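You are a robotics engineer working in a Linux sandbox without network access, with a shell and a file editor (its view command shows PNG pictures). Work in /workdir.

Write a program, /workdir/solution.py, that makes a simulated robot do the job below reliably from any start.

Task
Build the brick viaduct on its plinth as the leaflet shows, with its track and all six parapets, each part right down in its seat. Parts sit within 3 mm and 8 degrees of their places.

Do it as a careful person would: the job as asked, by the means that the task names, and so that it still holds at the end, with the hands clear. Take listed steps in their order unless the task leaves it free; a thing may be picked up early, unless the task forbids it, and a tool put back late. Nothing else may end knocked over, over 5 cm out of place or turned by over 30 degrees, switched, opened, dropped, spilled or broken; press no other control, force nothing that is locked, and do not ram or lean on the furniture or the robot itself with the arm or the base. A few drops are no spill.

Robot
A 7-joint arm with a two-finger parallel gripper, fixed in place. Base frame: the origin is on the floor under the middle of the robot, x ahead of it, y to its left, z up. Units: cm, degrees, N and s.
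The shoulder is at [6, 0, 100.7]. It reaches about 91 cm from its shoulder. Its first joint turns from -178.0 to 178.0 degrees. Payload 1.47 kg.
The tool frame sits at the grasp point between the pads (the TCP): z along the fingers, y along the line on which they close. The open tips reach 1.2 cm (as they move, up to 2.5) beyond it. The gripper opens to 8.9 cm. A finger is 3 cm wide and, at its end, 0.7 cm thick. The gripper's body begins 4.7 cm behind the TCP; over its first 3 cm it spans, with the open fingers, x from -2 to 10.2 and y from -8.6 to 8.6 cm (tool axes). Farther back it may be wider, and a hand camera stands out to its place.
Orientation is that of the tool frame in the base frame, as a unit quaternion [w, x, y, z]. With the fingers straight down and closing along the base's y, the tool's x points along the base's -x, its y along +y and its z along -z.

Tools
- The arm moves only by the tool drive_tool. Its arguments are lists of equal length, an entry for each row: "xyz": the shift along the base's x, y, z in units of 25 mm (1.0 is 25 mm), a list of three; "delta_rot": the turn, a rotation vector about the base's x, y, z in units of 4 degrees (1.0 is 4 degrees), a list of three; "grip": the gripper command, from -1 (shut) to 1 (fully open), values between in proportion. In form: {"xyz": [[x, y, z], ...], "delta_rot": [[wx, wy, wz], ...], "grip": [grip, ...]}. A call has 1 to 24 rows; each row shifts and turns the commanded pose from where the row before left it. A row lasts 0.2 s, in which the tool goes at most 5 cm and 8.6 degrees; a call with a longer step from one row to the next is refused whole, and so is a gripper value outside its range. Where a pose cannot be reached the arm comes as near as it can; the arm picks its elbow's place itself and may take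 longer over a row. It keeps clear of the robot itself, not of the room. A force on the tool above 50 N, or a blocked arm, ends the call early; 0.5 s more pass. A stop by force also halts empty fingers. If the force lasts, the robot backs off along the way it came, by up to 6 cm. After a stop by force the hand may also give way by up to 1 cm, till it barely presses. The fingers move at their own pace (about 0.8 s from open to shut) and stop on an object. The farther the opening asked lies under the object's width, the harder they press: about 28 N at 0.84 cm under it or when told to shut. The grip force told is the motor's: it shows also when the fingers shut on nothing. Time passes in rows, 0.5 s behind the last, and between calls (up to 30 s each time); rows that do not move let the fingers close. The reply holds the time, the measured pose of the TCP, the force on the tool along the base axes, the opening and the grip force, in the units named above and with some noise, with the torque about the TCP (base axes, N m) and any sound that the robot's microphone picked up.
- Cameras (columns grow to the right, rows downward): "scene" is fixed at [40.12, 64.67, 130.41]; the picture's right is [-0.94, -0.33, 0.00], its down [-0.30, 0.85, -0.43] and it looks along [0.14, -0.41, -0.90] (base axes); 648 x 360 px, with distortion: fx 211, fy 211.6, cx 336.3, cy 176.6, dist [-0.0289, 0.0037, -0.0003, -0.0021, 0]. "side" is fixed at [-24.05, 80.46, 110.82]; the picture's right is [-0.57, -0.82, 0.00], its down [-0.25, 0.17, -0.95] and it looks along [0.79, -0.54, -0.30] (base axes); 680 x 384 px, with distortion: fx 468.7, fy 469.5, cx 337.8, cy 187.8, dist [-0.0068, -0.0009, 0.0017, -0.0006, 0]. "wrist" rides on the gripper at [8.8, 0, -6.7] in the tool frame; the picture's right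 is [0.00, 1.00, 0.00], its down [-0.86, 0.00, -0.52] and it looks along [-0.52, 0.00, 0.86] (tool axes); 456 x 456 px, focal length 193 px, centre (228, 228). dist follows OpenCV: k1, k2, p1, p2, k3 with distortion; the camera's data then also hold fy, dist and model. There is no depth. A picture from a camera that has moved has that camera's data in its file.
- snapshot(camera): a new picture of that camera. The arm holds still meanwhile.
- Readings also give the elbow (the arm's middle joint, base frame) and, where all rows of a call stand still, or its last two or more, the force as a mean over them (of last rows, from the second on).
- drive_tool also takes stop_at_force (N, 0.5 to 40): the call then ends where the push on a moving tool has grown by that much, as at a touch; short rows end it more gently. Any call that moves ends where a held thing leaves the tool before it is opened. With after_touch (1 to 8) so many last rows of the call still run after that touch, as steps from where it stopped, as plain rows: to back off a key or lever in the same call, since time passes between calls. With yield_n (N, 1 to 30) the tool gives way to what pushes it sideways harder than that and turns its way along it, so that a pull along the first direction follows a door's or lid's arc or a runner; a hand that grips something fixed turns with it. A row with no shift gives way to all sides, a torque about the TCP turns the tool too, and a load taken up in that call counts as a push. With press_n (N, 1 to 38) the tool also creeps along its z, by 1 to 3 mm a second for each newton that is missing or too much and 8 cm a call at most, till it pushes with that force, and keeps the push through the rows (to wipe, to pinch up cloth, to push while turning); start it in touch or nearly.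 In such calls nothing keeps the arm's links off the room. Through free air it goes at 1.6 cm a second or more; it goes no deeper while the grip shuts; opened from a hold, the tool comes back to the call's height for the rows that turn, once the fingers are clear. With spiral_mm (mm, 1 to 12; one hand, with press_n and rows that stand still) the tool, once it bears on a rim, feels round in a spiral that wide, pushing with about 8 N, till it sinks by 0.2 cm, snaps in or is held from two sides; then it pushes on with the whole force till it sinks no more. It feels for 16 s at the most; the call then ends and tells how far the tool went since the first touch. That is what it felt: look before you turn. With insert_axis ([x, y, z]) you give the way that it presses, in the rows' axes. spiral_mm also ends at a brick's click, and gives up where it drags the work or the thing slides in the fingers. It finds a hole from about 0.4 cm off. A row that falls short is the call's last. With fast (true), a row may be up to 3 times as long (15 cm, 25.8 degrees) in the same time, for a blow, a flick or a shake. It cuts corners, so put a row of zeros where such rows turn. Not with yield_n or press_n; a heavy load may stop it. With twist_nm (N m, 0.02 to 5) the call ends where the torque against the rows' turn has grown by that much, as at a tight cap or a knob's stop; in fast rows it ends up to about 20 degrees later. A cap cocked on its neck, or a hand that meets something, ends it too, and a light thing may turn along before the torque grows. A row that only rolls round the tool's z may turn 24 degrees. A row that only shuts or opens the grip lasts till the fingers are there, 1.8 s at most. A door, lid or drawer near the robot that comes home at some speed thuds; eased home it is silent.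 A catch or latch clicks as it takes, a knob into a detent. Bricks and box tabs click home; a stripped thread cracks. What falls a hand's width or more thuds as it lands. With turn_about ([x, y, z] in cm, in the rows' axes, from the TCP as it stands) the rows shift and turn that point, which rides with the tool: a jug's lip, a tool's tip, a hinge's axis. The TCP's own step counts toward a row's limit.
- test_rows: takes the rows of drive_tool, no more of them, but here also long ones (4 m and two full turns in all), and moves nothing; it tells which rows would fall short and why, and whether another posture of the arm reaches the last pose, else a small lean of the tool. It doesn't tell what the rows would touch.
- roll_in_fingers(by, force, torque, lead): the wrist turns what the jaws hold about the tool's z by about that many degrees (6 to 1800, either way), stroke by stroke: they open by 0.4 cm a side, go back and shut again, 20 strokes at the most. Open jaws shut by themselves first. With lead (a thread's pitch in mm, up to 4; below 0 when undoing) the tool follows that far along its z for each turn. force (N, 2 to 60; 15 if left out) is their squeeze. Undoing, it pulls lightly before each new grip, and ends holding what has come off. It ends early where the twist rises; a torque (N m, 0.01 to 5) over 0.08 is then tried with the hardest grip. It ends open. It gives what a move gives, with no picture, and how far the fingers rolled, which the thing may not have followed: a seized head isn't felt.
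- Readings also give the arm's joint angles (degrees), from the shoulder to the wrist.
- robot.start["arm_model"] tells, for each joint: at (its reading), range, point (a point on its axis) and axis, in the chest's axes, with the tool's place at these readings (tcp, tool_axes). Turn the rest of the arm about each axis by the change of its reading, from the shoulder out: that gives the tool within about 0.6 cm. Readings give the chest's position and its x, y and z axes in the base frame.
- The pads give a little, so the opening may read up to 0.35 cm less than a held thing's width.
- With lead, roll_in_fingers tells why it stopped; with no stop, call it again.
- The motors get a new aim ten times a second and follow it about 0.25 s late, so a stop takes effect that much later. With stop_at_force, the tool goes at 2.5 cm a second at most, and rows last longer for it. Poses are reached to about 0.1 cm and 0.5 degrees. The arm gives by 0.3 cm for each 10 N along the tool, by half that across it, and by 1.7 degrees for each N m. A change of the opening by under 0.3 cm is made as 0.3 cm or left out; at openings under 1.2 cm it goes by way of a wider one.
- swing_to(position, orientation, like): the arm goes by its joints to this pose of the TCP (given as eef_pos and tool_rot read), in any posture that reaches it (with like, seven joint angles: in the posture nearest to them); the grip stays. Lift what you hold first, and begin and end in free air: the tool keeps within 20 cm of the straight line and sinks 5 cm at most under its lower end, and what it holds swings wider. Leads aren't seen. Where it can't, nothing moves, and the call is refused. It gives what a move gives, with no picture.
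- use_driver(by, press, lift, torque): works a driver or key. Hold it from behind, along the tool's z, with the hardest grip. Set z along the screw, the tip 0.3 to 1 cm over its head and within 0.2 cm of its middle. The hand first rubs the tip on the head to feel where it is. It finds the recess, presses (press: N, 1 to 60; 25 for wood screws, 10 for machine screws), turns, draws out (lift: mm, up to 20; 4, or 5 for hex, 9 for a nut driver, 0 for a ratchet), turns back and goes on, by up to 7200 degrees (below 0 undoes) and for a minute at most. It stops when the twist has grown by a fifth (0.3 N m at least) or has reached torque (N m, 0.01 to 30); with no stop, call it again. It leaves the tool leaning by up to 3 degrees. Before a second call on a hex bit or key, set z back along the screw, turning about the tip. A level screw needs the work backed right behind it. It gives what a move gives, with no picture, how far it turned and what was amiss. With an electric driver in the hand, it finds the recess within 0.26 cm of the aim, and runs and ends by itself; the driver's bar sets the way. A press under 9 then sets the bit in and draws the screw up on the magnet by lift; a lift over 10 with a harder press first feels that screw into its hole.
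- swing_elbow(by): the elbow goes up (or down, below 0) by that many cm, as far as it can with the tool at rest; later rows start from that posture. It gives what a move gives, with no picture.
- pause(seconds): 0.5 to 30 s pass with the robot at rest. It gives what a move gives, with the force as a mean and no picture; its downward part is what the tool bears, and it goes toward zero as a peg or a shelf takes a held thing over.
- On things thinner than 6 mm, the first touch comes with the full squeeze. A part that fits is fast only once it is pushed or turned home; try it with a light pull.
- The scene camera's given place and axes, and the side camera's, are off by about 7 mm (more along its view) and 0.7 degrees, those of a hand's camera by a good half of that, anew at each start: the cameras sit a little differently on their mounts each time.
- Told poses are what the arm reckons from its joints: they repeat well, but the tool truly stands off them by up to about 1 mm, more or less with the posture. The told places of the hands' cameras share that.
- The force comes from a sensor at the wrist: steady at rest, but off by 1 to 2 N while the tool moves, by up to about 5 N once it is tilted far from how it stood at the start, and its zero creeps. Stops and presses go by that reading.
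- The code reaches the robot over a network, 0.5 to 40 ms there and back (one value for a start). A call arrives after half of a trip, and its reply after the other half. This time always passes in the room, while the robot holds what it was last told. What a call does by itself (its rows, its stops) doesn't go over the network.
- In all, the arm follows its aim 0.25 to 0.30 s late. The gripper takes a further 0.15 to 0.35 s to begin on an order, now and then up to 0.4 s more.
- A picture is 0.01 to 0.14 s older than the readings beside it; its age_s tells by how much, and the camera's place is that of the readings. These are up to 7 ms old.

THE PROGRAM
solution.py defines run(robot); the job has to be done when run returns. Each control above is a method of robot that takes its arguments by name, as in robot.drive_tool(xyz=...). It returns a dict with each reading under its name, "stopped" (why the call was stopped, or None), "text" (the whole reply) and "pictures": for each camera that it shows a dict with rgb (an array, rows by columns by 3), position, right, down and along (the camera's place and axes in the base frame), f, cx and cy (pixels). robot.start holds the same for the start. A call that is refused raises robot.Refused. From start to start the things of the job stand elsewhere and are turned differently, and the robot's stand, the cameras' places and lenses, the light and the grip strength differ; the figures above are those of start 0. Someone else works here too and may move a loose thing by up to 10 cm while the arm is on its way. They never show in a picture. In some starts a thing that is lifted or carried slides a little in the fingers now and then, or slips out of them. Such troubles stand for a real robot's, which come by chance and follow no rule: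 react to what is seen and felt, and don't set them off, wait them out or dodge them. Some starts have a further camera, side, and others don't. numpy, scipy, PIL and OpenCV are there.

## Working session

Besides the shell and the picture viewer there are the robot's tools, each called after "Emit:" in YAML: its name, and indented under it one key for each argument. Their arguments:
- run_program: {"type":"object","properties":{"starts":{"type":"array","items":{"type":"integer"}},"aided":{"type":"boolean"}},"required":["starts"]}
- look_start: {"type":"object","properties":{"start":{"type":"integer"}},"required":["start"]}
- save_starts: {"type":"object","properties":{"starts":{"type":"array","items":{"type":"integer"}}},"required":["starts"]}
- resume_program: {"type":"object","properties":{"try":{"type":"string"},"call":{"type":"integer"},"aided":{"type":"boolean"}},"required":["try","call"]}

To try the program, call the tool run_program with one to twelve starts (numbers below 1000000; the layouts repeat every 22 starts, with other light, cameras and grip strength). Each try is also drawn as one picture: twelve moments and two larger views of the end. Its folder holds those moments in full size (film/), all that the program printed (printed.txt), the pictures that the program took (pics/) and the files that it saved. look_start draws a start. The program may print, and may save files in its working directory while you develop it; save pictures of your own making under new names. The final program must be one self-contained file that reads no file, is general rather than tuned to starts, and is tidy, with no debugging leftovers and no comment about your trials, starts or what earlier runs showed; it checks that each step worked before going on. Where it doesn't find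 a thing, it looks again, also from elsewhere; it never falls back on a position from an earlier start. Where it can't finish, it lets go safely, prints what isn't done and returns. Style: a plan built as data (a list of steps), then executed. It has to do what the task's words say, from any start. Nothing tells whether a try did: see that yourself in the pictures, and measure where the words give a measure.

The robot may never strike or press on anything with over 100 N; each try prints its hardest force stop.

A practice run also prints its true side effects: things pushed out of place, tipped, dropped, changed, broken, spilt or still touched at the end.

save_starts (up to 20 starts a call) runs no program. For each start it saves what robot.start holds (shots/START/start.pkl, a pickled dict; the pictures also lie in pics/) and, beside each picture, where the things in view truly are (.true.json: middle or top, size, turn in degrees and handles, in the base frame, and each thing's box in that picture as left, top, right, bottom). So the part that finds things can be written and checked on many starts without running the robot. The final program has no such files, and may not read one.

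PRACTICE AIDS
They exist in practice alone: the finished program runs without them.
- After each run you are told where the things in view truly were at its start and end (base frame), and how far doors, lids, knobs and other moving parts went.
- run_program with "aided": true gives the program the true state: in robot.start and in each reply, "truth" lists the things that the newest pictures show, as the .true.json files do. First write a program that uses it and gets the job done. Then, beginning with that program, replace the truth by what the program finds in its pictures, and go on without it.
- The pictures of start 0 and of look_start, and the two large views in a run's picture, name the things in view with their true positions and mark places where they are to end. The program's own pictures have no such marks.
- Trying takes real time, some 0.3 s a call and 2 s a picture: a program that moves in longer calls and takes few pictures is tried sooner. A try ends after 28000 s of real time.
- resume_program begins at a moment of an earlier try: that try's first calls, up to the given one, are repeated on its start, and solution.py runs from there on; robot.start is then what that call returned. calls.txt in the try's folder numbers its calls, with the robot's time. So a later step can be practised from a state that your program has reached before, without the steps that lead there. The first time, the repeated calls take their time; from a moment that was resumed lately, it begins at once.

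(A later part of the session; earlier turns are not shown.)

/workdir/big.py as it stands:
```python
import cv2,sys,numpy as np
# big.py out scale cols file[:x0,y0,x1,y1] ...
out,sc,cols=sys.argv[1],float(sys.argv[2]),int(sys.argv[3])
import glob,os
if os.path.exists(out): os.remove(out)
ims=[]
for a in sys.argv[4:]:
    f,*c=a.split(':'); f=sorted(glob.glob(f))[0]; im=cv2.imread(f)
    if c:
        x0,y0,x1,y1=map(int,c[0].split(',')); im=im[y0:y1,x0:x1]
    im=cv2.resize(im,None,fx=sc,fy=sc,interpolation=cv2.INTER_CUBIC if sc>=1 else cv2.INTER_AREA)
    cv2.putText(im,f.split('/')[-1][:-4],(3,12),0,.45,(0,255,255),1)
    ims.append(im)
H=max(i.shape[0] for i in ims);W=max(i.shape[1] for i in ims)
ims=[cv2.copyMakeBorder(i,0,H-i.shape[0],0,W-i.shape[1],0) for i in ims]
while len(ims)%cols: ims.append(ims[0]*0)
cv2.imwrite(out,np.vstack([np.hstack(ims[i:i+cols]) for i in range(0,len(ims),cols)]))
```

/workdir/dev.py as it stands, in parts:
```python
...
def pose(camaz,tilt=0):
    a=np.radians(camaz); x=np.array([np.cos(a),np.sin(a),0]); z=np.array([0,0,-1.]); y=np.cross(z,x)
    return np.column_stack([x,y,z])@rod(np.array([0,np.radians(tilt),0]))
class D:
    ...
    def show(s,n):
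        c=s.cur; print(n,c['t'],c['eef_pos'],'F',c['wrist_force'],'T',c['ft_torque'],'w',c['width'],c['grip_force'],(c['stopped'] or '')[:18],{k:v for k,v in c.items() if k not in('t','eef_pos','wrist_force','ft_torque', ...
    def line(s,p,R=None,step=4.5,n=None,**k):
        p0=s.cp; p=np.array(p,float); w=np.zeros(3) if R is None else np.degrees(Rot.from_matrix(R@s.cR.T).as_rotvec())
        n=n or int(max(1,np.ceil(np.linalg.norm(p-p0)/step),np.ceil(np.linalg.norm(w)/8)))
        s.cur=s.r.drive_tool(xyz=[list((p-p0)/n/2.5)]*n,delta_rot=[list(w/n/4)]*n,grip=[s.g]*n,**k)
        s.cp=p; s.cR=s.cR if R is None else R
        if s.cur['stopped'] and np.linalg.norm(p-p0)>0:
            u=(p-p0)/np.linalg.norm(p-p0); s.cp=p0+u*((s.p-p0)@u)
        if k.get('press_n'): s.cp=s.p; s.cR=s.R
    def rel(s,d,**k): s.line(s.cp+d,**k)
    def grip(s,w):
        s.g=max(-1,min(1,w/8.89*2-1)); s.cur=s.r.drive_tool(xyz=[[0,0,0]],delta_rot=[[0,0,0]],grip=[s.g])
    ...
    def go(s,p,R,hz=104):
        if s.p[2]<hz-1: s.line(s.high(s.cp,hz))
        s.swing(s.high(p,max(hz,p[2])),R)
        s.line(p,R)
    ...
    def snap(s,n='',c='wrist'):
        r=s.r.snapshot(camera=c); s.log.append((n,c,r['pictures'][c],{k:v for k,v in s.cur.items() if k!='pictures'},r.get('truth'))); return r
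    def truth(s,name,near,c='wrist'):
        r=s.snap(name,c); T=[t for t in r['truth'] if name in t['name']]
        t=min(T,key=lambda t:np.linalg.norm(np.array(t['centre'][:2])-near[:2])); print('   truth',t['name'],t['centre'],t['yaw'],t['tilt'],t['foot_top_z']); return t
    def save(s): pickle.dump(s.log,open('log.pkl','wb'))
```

Emit:
run_program:
  starts: [14]
  aided: true

```text
start 14: the program ran to its end; ended at 315 s after 257 calls; force stops 0; side effects: none; picture: runs/009_start14/film.png
truly, at the start (base frame, cm): viaduct abutment middle [61.0, 39.0, 81.6], turned -90.0 degrees; viaduct pier middle [35.0, 37.3, 80.6], turned 92.0 degrees; viaduct track middle [39.0, 9.0, 76.3], turned -90.0 degrees; viaduct abutment middle [58.6, 32.8, 81.6], turned 2.0 degrees; viaduct pier middle [56.1, 23.5, 80.6], turned -41.0 degrees; viaduct track middle [39.0, -8.0, 76.3], turned -90.0 degrees; viaduct arch middle [61.0, -25.0, 77.6], turned -90.0 degrees; deck slab middle [43.5, 40.5, 75.8], turned 84.0 degrees; parapet wall middle [37.5, -25.1, 76.4], turned -90.0 degrees; parapet wall middle [37.5, -36.9, 76.4], turned -90.0 degrees; viaduct arch middle [61.0, -36.5, 77.6], turned -90.0 degrees; deck slab middle [40.5, 31.0, 75.8], turned 0.0 degrees; parapet wall middle [41.5, -25.1, 76.4], turned -90.0 degrees; parapet wall middle [41.5, -36.9, 76.4], turned -90.0 degrees; viaduct arch middle [52.8, -26.0, 77.6], turned 130.0 degrees; deck slab middle [40.5, 22.5, 75.8], turned 0.0 degrees
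truly, at the end (base frame, cm): viaduct abutment middle [54.5, 15.1, 83.0], turned -90.0 degrees; viaduct pier middle [54.5, 5.0, 82.0], turned 90.0 degrees; viaduct track middle [39.0, 9.0, 76.3], turned -90.0 degrees; viaduct abutment middle [54.5, -14.0, 83.0], turned 90.0 degrees; viaduct pier middle [54.5, -4.0, 82.0], turned 90.0 degrees; viaduct track middle [39.0, -8.0, 76.3], turned -90.0 degrees; viaduct arch middle [54.5, -8.6, 85.2], turned 90.0 degrees; deck slab middle [54.5, 9.5, 87.8], turned -90.0 degrees; parapet wall middle [37.5, -25.1, 76.4], turned -90.0 degrees; parapet wall middle [37.5, -36.9, 76.4], turned -90.0 degrees; viaduct arch middle [54.6, 9.5, 85.2], turned -90.0 degrees; deck slab middle [54.5, -8.5, 87.8], turned 90.0 degrees; parapet wall middle [41.5, -25.1, 76.4], turned -90.0 degrees; parapet wall middle [41.5, -36.9, 76.4], turned -90.0 degrees; viaduct arch middle [54.5, 0.5, 85.2], turned 90.0 degrees; deck slab middle [54.5, 0.6, 87.8], turned -90.0 degrees
e
   truth viaduct arch [54.5, 0.5, 85.2] 90.0 0 [82.8, 87.6]
arch down 168.7 [61.03, -25.0, 80.03] F [0.3, 0.3, -0.1] T [-0.04, 0.05, 0.01] w 5.63 0.1  {}
  shut 169.9 [61.02, -25.0, 80.0] F [0.4, 0.3, 0.2] T [-0.03, 0.08, 0.0] w 3.96 27.8  {'mean force': [0.17, 0.26, 0.11]}
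   truth viaduct arch [54.5, -8.5, 92.3] 90.0 0 [89.9, 94.8]
   off (0, 0) at [ 0.02 -0.04  0.15] [0.0, 0.2, 0.5] True
   truth viaduct arch [54.5, -8.6, 85.2] 90.0 0 [82.8, 87.6]
arch down 201.0 [60.97, -36.49, 80.02] F [0.2, 0.0, -0.3] T [-0.02, 0.03, 0.01] w 5.63 0.0  {}
  shut 202.3 [60.97, -36.49, 80.03] F [0.3, 0.1, 0.1] T [-0.04, 0.04, 0.01] w 3.96 27.8  {'mean force': [0.01, 0.01, -0.1]}
   truth viaduct arch [54.5, 9.5, 92.3] -90.0 0 [89.9, 94.7]
   off (0, 0) at [0.02 0.06 0.16] [0.3, -0.2, 0.6] True
   truth viaduct arch [54.5, 9.6, 85.2] -90.0 0 [82.8, 87.6]
deck down 226.9 [40.53, 22.47, 77.6] F [0.3, 0.2, -0.2] T [-0.05, 0.04, 0.0] w 7.24 0.0  {}
  shut 228.2 [40.53, 22.47, 77.61] F [0.4, 0.3, 0.4] T [-0.04, 0.01, 0.0] w 5.6 27.8  {'mean force': [0.31, 0.18, 0.16]}
   truth deck slab [54.4, 0.6, 88.6] -90.0 0 [88.0, 89.3]
   off (0.15, 0) at [ 0.01 -0.1   0.05] [0.3, 0.1, 0.5] True
   off (0.3, 0) at [ 0.03 -0.21  0.52] [-0.3, 0.5, 0.9] True
   off (-0.15, 0) at [0.02 0.2  0.55] [-0.1, -0.1, 0.9] True
   off (-0.3, 0) at [-0.01  0.31  0.53] [0.1, -0.1, 0.7] True
   off (0, 0.15) at [0.1  0.03 0.06] [0.0, 0.0, 1.1] True
   off (0, 0.3) at [0.34 0.07 0.51] [0.3, 0.1, 0.4] True
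   off (0, -0.15) at [-0.18  0.06  0.52] [0.1, -0.1, 0.9] True
   off (0, -0.3) at [-0.27 -0.01  0.51] [0.4, 0.0, 0.4] True
   off (0, 0) at [0.05 0.05 0.07] [-0.2, -0.1, 0.7] True
   truth deck slab [54.5, 0.6, 87.8] -90.0 0 [87.1, 88.4]
deck down 274.1 [40.51, 31.01, 77.54] F [0.2, -0.2, 0.6] T [0.0, 0.02, 0.01] w 7.2 0.1  {}
  shut 275.5 [40.53, 31.01, 77.55] F [0.3, -0.2, 0.7] T [0.01, 0.02, 0.01] w 5.6 27.8  {'mean force': [0.15, -0.1, 0.59]}
   truth deck slab [54.5, -8.6, 90.7] 90.0 1 [90.0, 91.4]
   off (0, 0) at [-0.03  0.    0.07] [0.1, 0.2, 0.9] True
   truth deck slab [54.5, -8.5, 87.8] 90.0 0 [87.1, 88.4]
deck down 299.4 [43.55, 40.54, 77.58] F [0.1, -0.3, 0.3] T [0.03, 0.02, -0.01] w 7.2 0.1  {}
  shut 300.8 [43.51, 40.49, 77.66] F [-0.1, 0.0, 0.7] T [-0.03, 0.01, 0.01] w 5.6 27.6  {'mean force': [0.02, -0.15, 0.45]}
   truth deck slab [54.5, 9.5, 90.6] -90.0 0 [89.9, 91.3]
   off (0, 0) at [0.04 0.06 0.15] [0.6, -0.1, 1.2] True
   truth deck slab [54.5, 9.5, 87.8] -90.0 0 [87.1, 88.4]
```

```bash
cd /workdir; head -42 runs/009_start14/printed.txt | cut -c1-110; ls runs/009_start14/pics | wc -l; python3 - <<'E'
import pickle
L=pickle.load(open('runs/009_start14/log.pkl','rb'))
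print([(i,l[0],l[1][0]) for i,l in enumerate(L)])
import cv2,os
os.makedirs('n',exist_ok=True)
for i,l in enumerate(L): cv2.imwrite(f'n/{i:02d}{l[0]}{l[1][0]}.png',l[2]['rgb'][...,::-1])
E
python3 big.py v/a.png 1 4 n/00* n/01* n/02* n/03* n/13* n/14* n/15* n/16* n/25* n/26* n/27* n/28*
```

```text
abut down 9.5 [58.62, 32.82, 87.6] F [0.1, 0.1, 0.4] T [0.0, 0.01, 0.0] w 6.8 0.0  {}
  shut 11.7 [58.63, 32.83, 87.62] F [-0.2, -0.2, 2.2] T [-0.04, 0.06, -0.01] w 5.2 27.4  {'mean force': [-0.01
   truth viaduct abutment [54.5, -14.0, 84.3] 90.0 0 [77.8, 90.7]
   off (0, 0) at [0.07 0.03 0.12] [0.2, 0.1, -0.1] True
   truth viaduct abutment [54.5, -14.0, 83.0] 90.0 0 [76.6, 89.5]
abut down 37.2 [61.01, 39.0, 87.66] F [0.4, 0.0, 0.0] T [0.0, 0.05, -0.01] w 6.84 0.1  {}
  shut 39.4 [61.01, 39.02, 87.66] F [-0.3, -0.4, 1.8] T [0.01, 0.02, -0.01] w 5.2 28.0  {'mean force': [0.02, 
   truth viaduct abutment [54.5, 15.0, 84.3] -90.0 1 [77.8, 90.8]
   off (0, 0) at [ 0.04 -0.05  0.16] [0.3, -0.4, -2.0] True
   truth viaduct abutment [54.5, 15.1, 83.0] -90.0 0 [76.6, 89.5]
pier down 58.8 [56.1, 23.5, 85.2] F [0.0, -0.1, -0.2] T [0.02, 0.0, 0.0] w 6.52 0.1  {}
  shut 60.2 [56.1, 23.5, 85.24] F [-0.1, -0.2, 0.4] T [0.04, -0.02, 0.0] w 4.88 28.2  {'mean force': [-0.1, -0
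   truth viaduct pier [54.5, -4.1, 83.4] 90.0 0 [77.9, 88.8]
   off (0, 0) at [ 0.03  0.03 -0.01] [0.1, 0.1, 0.4] True
   truth viaduct pier [54.5, -4.0, 82.0] 90.0 0 [76.6, 87.5]
pier down 82.7 [35.03, 37.33, 85.24] F [0.2, 0.0, -0.2] T [0.0, 0.04, 0.0] w 6.48 0.0  {}
  shut 83.8 [35.03, 37.34, 85.27] F [-0.2, -0.2, 0.2] T [0.0, 0.02, 0.0] w 4.88 27.7  {'mean force': [-0.1, -0
   truth viaduct pier [54.5, 5.0, 83.4] 90.0 0 [78.0, 88.9]
   off (0, 0) at [ 0.05 -0.01 -0.02] [0.0, -0.1, 0.4] True
   truth viaduct pier [54.5, 5.0, 82.0] 90.0 0 [76.6, 87.5]
arch down 106.3 [52.78, -26.0, 80.03] F [-0.1, 0.0, 0.0] T [0.01, -0.01, 0.0] w 5.6 0.0  {}
  shut 107.7 [52.77, -26.01, 80.01] F [-0.2, 0.1, 0.2] T [0.02, -0.01, 0.01] w 3.96 27.8  {'mean force': [-0.0
   truth viaduct arch [54.5, 0.5, 90.4] 90.0 0 [88.0, 92.8]
   off (0.15, 0) at [ 0.05 -0.1   0.15] [0.0, 0.4, 0.2] True
   off (0.3, 0) at [ 0.01 -0.3   0.17] [0.2, 0.4, 0.4] True
   off (-0.15, 0) at [0.05 0.1  0.15] [0.0, -0.3, 0.5] True
   off (-0.3, 0) at [0.02 0.31 0.2 ] [0.3, -0.7, 0.3] True
   off (0, 0.15) at [0.13 0.02 0.14] [-1.0, 0.0, 0.5] True
   off (0, 0.3) at [0.32 0.02 4.77] [0.4, 0.2, -0.6] True
   off (0, -0.15) at [-0.1  -0.02  0.13] [0.2, 0.2, 0.6] True
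   off (0, -0.3) at [-0.15 -0.03  0.16] [1.2, 0.7, 0.5] True
   off (0, 0) at [0.04 0.02 0.14] [0.2, -0.3, 0.5] True
   truth viaduct arch [54.5, 0.5, 85.2] 90.0 0 [82.8, 87.6]
arch down 168.7 [61.03, -25.0, 80.03] F [0.3, 0.3, -0.1] T [-0.04, 0.05, 0.01] w 5.63 0.1  {}
  shut 169.9 [61.02, -25.0, 80.0] F [0.4, 0.3, 0.2] T [-0.03, 0.08, 0.0] w 3.96 27.8  {'mean force': [0.17, 0.
   truth viaduct arch [54.5, -8.5, 92.3] 90.0 0 [89.9, 94.8]
   off (0, 0) at [ 0.02 -0.04  0.15] [0.0, 0.2, 0.5] True
   truth viaduct arch [54.5, -8.6, 85.2] 90.0 0 [82.8, 87.6]
arch down 201.0 [60.97, -36.49, 80.02] F [0.2, 0.0, -0.3] T [-0.02, 0.03, 0.01] w 5.63 0.0  {}
  shut 202.3 [60.97, -36.49, 80.03] F [0.3, 0.1, 0.1] T [-0.04, 0.04, 0.01] w 3.96 27.8  {'mean force': [0.01,
   truth viaduct arch [54.5, 9.5, 92.3] -90.0 0 [89.9, 94.7]
   off (0, 0) at [0.02 0.06 0.16] [0.3, -0.2, 0.6] True
126
[(0, 'abut', 'w'), (1, 'abut', 'w'), (2, 'abut', 'w'), (3, 'abut', 'w'), (4, 'abut', 'w'), (5, 'abut', 's'), (6, 'abut', 'w'), (7, 'abut', 'w'), (8, 'abut', 'w'), (9, 'abut', 'w'), (10, 'abut', 'w'), (11, 'abut', 's'), (12, 'pier', 'w'), (13, 'pier', 'w'), (14, 'pier', 'w'), (15, 'pier', 'w'), (16, 'pier', 'w'), (17, 'pier', 's'), (18, 'pier', 'w'), (19, 'pier', 'w'), (20, 'pier', 'w'), (21, 'pier', 'w'), (22, 'pier', 'w'), (23, 'pier', 's'), (24, 'arch', 'w'), (25, 'arch', 'w'), (26, 'arch', 'w'), (27, 'arch', 'w'), (28, 'arch', 'w'), (29, 'arch', 's'), (30, 'arch', 'w'), (31, 'arch', 'w'), (32, 'arch', 'w'), (33, 'arch', 'w'), (34, 'arch', 'w'), (35, 'arch', 's'), (36, 'arch', 'w'), (37, 'arch', 'w'), (38, 'arch', 'w'), (39, 'arch', 'w'), (40, 'arch', 'w'), (41, 'arch', 's'), (42, 'deck', 'w'), (43, 'deck', 'w'), (44, 'deck', 'w'), (45, 'deck', 'w'), (46, 'deck', 'w'), (47, 'deck', 's'), (48, 'deck',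 'w'), (49, 'deck', 'w'), (50, 'deck', 'w'), (51, 'deck', 'w'), (52, 'deck', 'w'), (53, 'deck', 's'), (54, 'deck', 'w'), (55, 'deck', 'w'), (56, 'deck', 'w'), (57, 'deck', 'w'), (58, 'deck', 'w'), (59, 'deck', 's')]
```

View /workdir/v/a.png

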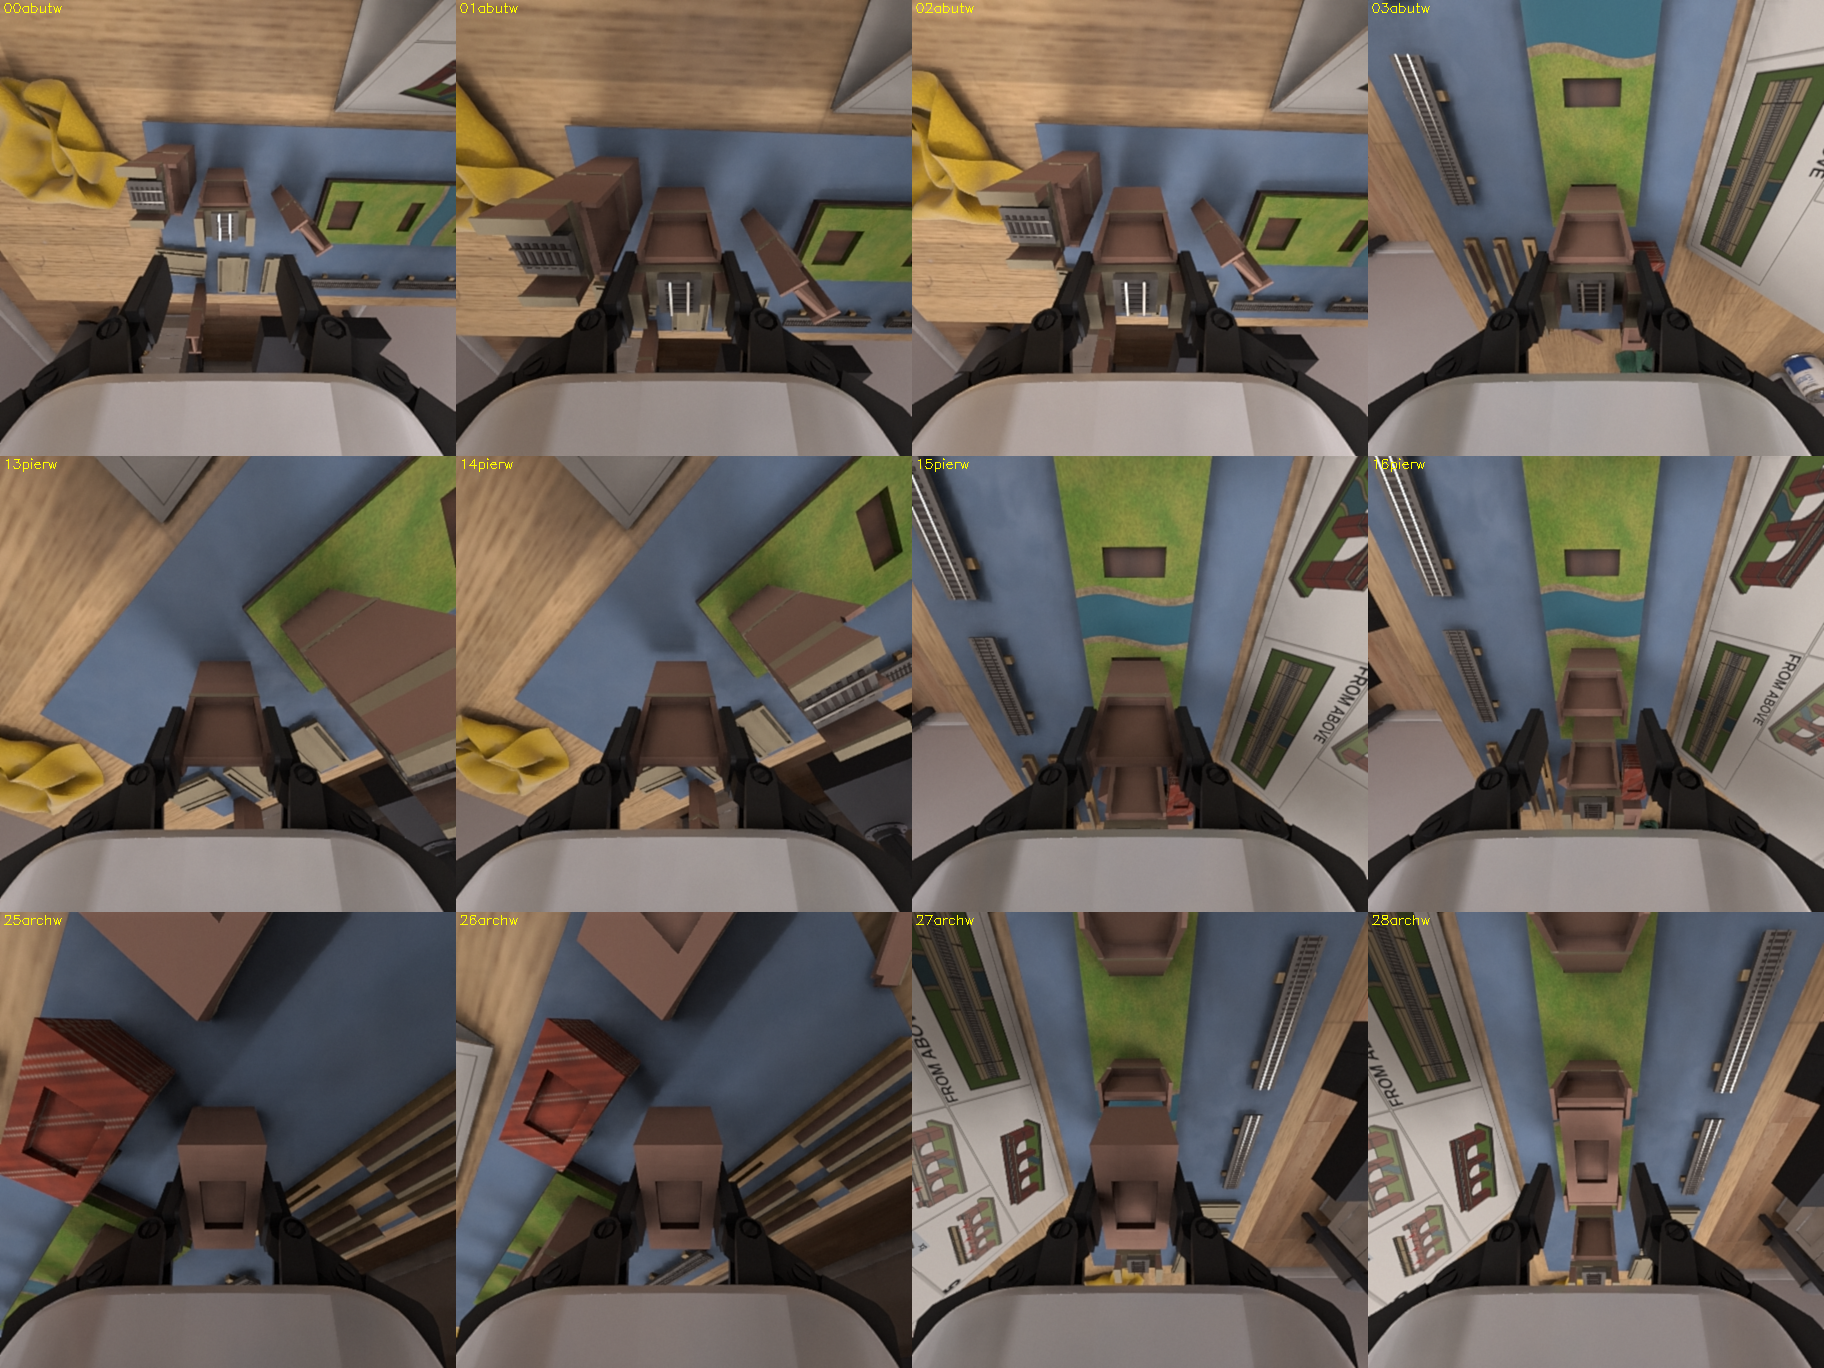

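```bash
cd /workdir; cat > solution.py <<'E'
import sys; sys.path.insert(0,'/workdir')
from dev import *
def tip(w): return 1.2+5.5*np.sqrt(1-((3.5465-(8.89-w)/2)/5.5)**2)-4.204
PL=np.array([54.5,0.5])
def run(robot):
    print(list(robot.start))
    d=D(robot,st=pickle.load(open('/workdir/shots/14/start.pkl','rb')))
    def pick(name,xy,camaz,w,tipz,op=1.6):
        d.grip(min(8.89,w+op)); d.go([*xy,tipz+tip(w)+8],pose(camaz),hz=97); d.snap(name)
        d.line([*xy,tipz+tip(w)+1.5],pose(camaz))
        d.line([*xy,tipz+tip(w)],pose(camaz),stop_at_force=6); d.show(name+' down')
        d.grip(max(0,w-1.2)); d.show('  shut'); d.snap(name)
        d.rel([0,0,3]); d.truth(name,xy); d.rel([0,0,9]);
        return tipz+tip(w)
    def place(name,u,v,camaz,z,depth,w,offs=(),op=1.0):
        p=np.r_[PL+[v,-u],z]
        d.go(p+[0,0,depth+.5],pose(camaz),hz=97); d.truth(name,p)
        for o in list(offs)+[(0,0)]:
            q=p+[o[1],-o[0],0]
            d.line(q+[0,0,depth+.4]); d.line(q-[0,0,.4],n=int(4+depth*2),stop_at_force=5); print('   off',o,'at',(d.p-p).round(2),d.cur['wrist_force'],bool(d.cur['stopped']))
            if o!=(0,0): d.line(q+[0,0,depth+.4])
        d.truth(name,p)
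        d.grip(w+op); d.rel([0,0,4]); d.truth(name,p); d.snap(name,'side')
    O=[(.15,0),(.3,0),(-.15,0),(-.3,0),(0,.1),(0,.2),(0,-.1),(0,-.2)]
    z=pick('track',(39,-8),-90,2.5,76.25); place('track',6.75,0,-90,z+12.13,.9,2.5,O)
    z=pick('track',(39,9),-90,2.5,76.3); place('track',-6.75,0,-90,z+12.13,.9,2.5)
    z=pick('para',(37.5,-25.1),-90,.6,76.55); place('para',0,2.3,-90,z+12.45,.5,.6,O)
    z=pick('para',(37.5,-36.9),-90,.6,76.55); place('para',9,2.3,-90,z+12.45,1.7,.6)
    z=pick('para',(41.5,-25.1),-90,.6,76.55); place('para',-9,2.3,-90,z+12.45,1.7,.6)
    d.save()
E
```

```text
(no output)
```

Emit:
resume_program:
  try: "009_start14"
  call: 257
  aided: true

```text
start 14: the program ran to its end; ended at 463 s after 163 calls; force stops 0; side effects: none; picture: runs/010_start14/film.png
truly, at the start (base frame, cm): viaduct abutment middle [61.0, 39.0, 81.6], turned -90.0 degrees; viaduct pier middle [35.0, 37.3, 80.6], turned 92.0 degrees; viaduct track middle [39.0, 9.0, 76.3], turned -90.0 degrees; viaduct abutment middle [58.6, 32.8, 81.6], turned 2.0 degrees; viaduct pier middle [56.1, 23.5, 80.6], turned -41.0 degrees; viaduct track middle [39.0, -8.0, 76.3], turned -90.0 degrees; viaduct arch middle [61.0, -25.0, 77.6], turned -90.0 degrees; deck slab middle [43.5, 40.5, 75.8], turned 84.0 degrees; parapet wall middle [37.5, -25.1, 76.4], turned -90.0 degrees; parapet wall middle [37.5, -36.9, 76.4], turned -90.0 degrees; viaduct arch middle [61.0, -36.5, 77.6], turned -90.0 degrees; deck slab middle [40.5, 31.0, 75.8], turned 0.0 degrees; parapet wall middle [41.5, -25.1, 76.4], turned -90.0 degrees; parapet wall middle [41.5, -36.9, 76.4], turned -90.0 degrees; viaduct arch middle [52.8, -26.0, 77.6], turned 130.0 degrees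; deck slab middle [40.5, 22.5, 75.8], turned 0.0 degrees
truly, at the end (base frame, cm): viaduct abutment middle [54.5, 15.1, 83.0], turned -90.0 degrees; viaduct pier middle [54.5, 5.0, 82.0], turned 90.0 degrees; viaduct track middle [39.1, 9.0, 76.3], turned -90.0 degrees; viaduct abutment middle [54.5, -14.0, 83.0], turned 90.0 degrees; viaduct pier middle [54.5, -4.0, 82.0], turned 90.0 degrees; viaduct track middle [54.0, -6.7, 89.0], turned -85.0 degrees; viaduct arch middle [54.5, -8.5, 85.2], turned 89.0 degrees; deck slab middle [54.5, 9.5, 87.8], turned -90.0 degrees; parapet wall middle [56.8, 0.5, 88.8], turned -90.0 degrees; parapet wall middle [56.9, -8.5, 88.8], turned -91.0 degrees; viaduct arch middle [54.6, 9.5, 85.2], turned -90.0 degrees; deck slab middle [54.6, -8.5, 87.8], turned 89.0 degrees; parapet wall middle [56.8, 9.5, 88.8], turned -90.0 degrees; parapet wall middle [41.5, -36.9, 76.4], turned -90.0 degrees; viaduct arch middle [54.6, 0.6, 85.2], turned 90.0 degrees; deck slab middle [54.5, 0.5, 87.8], turned -90.0 degrees
hut 366.5 [39.12, 9.04, 78.96] F [-0.1, -0.2, 4.9] T [0.03, 0.04, 0.0] w 1.31 0.1  {'mean force': [-0.35, -0.33, 3.15]}
   truth viaduct track [39.1, 9.0, 76.3] -90.0 0 [75.9, 76.7]
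   truth viaduct track [54.5, -6.7, 88.9] -91.0 3 [88.1, 89.7]
   off (0, 0) at [ 0.03  0.02 -0.06] [-0.1, -0.3, 1.3] True
   truth viaduct track [54.5, -6.7, 88.9] -91.0 3 [88.1, 89.7]
   truth viaduct track [54.5, -6.7, 88.9] -91.0 3 [88.1, 89.7]
para down 383.6 [37.51, -25.08, 79.01] F [0.1, -0.4, 0.8] T [0.04, 0.02, 0.01] w 2.23 0.2  {}
  shut 385.0 [37.51, -25.08, 79.01] F [0.1, -0.1, 0.5] T [-0.01, 0.02, 0.01] w 0.56 27.0  {'mean force': [-0.06, -0.32, 0.77]}
   truth parapet wall [37.5, -25.1, 79.4] -90.0 0 [78.5, 80.3]
   truth parapet wall [56.8, 0.5, 89.9] -90.0 0 [89.0, 90.8]
   off (0.15, 0) at [ 0.04 -0.18  0.38] [0.1, -0.2, 2.2] True
   off (0.3, 0) at [ 0.07 -0.33  0.39] [0.1, 0.0, 2.2] True
   off (-0.15, 0) at [ 0.07  0.09 -0.08] [-0.1, -0.3, 1.3] True
   off (-0.3, 0) at [0.07 0.25 0.38] [-0.2, -0.5, 2.2] True
   off (0, 0.1) at [ 0.21 -0.01  0.28] [-0.7, 0.0, 1.5] True
   off (0, 0.2) at [ 0.19  0.01 -0.06] [-1.3, -0.4, 1.5] True
   off (0, -0.1) at [-0.05  0.01  0.41] [-0.2, -0.5, 1.3] True
   off (0, -0.2) at [-0.1  -0.04  0.39] [0.1, -0.3, 0.5] True
   off (0, 0) at [ 0.07  0.03 -0.05] [-0.2, -0.2, 1.0] True
   truth parapet wall [56.9, 0.5, 88.8] -90.0 0 [87.9, 89.6]
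   truth parapet wall [56.9, 0.5, 88.8] -90.0 0 [87.9, 89.6]
para down 428.9 [37.45, -36.91, 79.03] F [0.0, -0.2, 0.4] T [0.01, 0.01, 0.01] w 2.2 0.1  {}
  shut 430.3 [37.45, -36.9, 79.02] F [0.2, -0.6, 0.6] T [0.08, 0.03, 0.01] w 0.56 26.6  {'mean force': [0.04, -0.33, 0.62]}
   truth parapet wall [37.5, -36.9, 79.5] -90.0 1 [78.6, 80.3]
   truth parapet wall [56.9, -8.5, 91.1] -90.0 1 [90.2, 91.9]
   off (0, 0) at [ 0.13 -0.03 -0.04] [0.1, -0.5, 1.4] True
   truth parapet wall [56.9, -8.5, 88.8] -90.0 1 [87.9, 89.7]
   truth parapet wall [56.9, -8.5, 88.8] -91.0 0 [87.9, 89.6]
para down 449.4 [41.54, -25.12, 78.99] F [0.1, -0.2, 0.6] T [0.01, 0.03, 0.02] w 2.2 0.0  {}
  shut 451.0 [41.53, -25.12, 78.98] F [-0.1, -0.4, 0.5] T [0.04, 0.0, 0.02] w 0.56 27.0  {'mean force': [0.04, -0.4, 0.64]}
   truth parapet wall [41.5, -25.1, 79.4] -90.0 0 [78.6, 80.3]
   truth parapet wall [56.8, 9.5, 91.1] -90.0 0 [90.2, 91.9]
   off (0, 0) at [ 0.1   0.04 -0.08] [-0.5, -0.4, 1.2] True
   truth parapet wall [56.9, 9.6, 88.8] -90.0 0 [87.9, 89.6]
   truth parapet wall [56.8, 9.5, 88.8] -90.0 0 [87.9, 89.6]
```

```bash
cd /workdir; head -24 runs/010_start14/printed.txt | cut -c1-200; python3 - <<'E'
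import pickle
L=pickle.load(open('runs/010_start14/log.pkl','rb'))
print([(i,l[0],l[1][0]) for i,l in enumerate(L)])
import cv2,os
os.system('rm n/*')
for i,l in enumerate(L): cv2.imwrite(f'n/{i:02d}{l[0]}{l[1][0]}.png',l[2]['rgb'][...,::-1])
E
python3 big.py v/a.png 1 4 n/00* n/01* n/02* n/03* n/04* n/05* n/08* n/15* n/16* n/17* n/18* n/33*
```

```text
['stopped', 'text', 't', 'eef_pos', 'tool_rot', 'wrist_force', 'ft_torque', 'width', 'grip_force', 'joint angles', 'elbow', 'chest position', 'chest axes', 'taken', 'truth', 'pictures', 'arm_model']
track down 322.4 [39.05, -7.97, 78.71] F [-0.1, 0.0, 0.6] T [-0.02, -0.01, 0.0] w 4.12 0.0  {}
  shut 324.5 [39.06, -7.97, 78.74] F [0.0, 0.3, 0.9] T [-0.04, -0.01, 0.01] w 2.48 27.7  {'mean force': [-0.11, 0.08, 0.92]}
   truth viaduct track [39.0, -8.0, 79.3] -90.0 1 [78.8, 79.7]
   truth viaduct track [54.5, -6.3, 89.8] -90.0 1 [89.4, 90.3]
   off (0.15, 0) at [-0.01 -0.1   0.07] [0.3, 0.5, 1.3] True
   off (0.3, 0) at [ 0.06 -0.35  0.81] [0.3, -0.2, 0.5] True
   off (-0.15, 0) at [0.06 0.17 0.77] [0.2, -0.3, 1.4] True
   off (-0.3, 0) at [0.04 0.29 0.75] [-0.2, -0.3, 1.2] True
   off (0, 0.1) at [ 0.2  -0.02  0.86] [0.0, -0.2, 1.3] True
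   off (0, 0.2) at [ 0.29 -0.05  0.92] [-0.3, 0.0, 1.6] True
   off (0, -0.1) at [0.   0.01 0.79] [-0.1, 0.0, 1.1] True
   off (0, -0.2) at [-0.08 -0.01  0.8 ] [-0.4, 0.1, 1.9] True
   off (0, 0) at [0.03 0.04 0.78] [-0.4, -0.1, 1.1] True
   truth viaduct track [54.6, -6.7, 88.9] -91.0 3 [88.1, 89.7]
   truth viaduct track [54.5, -6.7, 88.9] -91.0 3 [88.1, 89.7]
track down 365.1 [38.96, 8.98, 78.83] F [-0.2, -0.1, 0.3] T [0.0, -0.02, 0.01] w 4.12 0.0  {}
  shut 366.5 [39.12, 9.04, 78.96] F [-0.1, -0.2, 4.9] T [0.03, 0.04, 0.0] w 1.31 0.1  {'mean force': [-0.35, -0.33, 3.15]}
   truth viaduct track [39.1, 9.0, 76.3] -90.0 0 [75.9, 76.7]
   truth viaduct track [54.5, -6.7, 88.9] -91.0 3 [88.1, 89.7]
   off (0, 0) at [ 0.03  0.02 -0.06] [-0.1, -0.3, 1.3] True
   truth viaduct track [54.5, -6.7, 88.9] -91.0 3 [88.1, 89.7]
   truth viaduct track [54.5, -6.7, 88.9] -91.0 3 [88.1, 89.7]
para down 383.6 [37.51, -25.08, 79.01] F [0.1, -0.4, 0.8] T [0.04, 0.02, 0.01] w 2.23 0.2  {}
[(0, 'track', 'w'), (1, 'track', 'w'), (2, 'track', 'w'), (3, 'track', 'w'), (4, 'track', 'w'), (5, 'track', 'w'), (6, 'track', 's'), (7, 'track', 'w'), (8, 'track', 'w'), (9, 'track', 'w'), (10, 'track', 'w'), (11, 'track', 'w'), (12, 'track', 'w'), (13, 'track', 's'), (14, 'para', 'w'), (15, 'para', 'w'), (16, 'para', 'w'), (17, 'para', 'w'), (18, 'para', 'w'), (19, 'para', 'w'), (20, 'para', 's'), (21, 'para', 'w'), (22, 'para', 'w'), (23, 'para', 'w'), (24, 'para', 'w'), (25, 'para', 'w'), (26, 'para', 'w'), (27, 'para', 's'), (28, 'para', 'w'), (29, 'para', 'w'), (30, 'para', 'w'), (31, 'para', 'w'), (32, 'para', 'w'), (33, 'para', 'w'), (34, 'para', 's')]
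```

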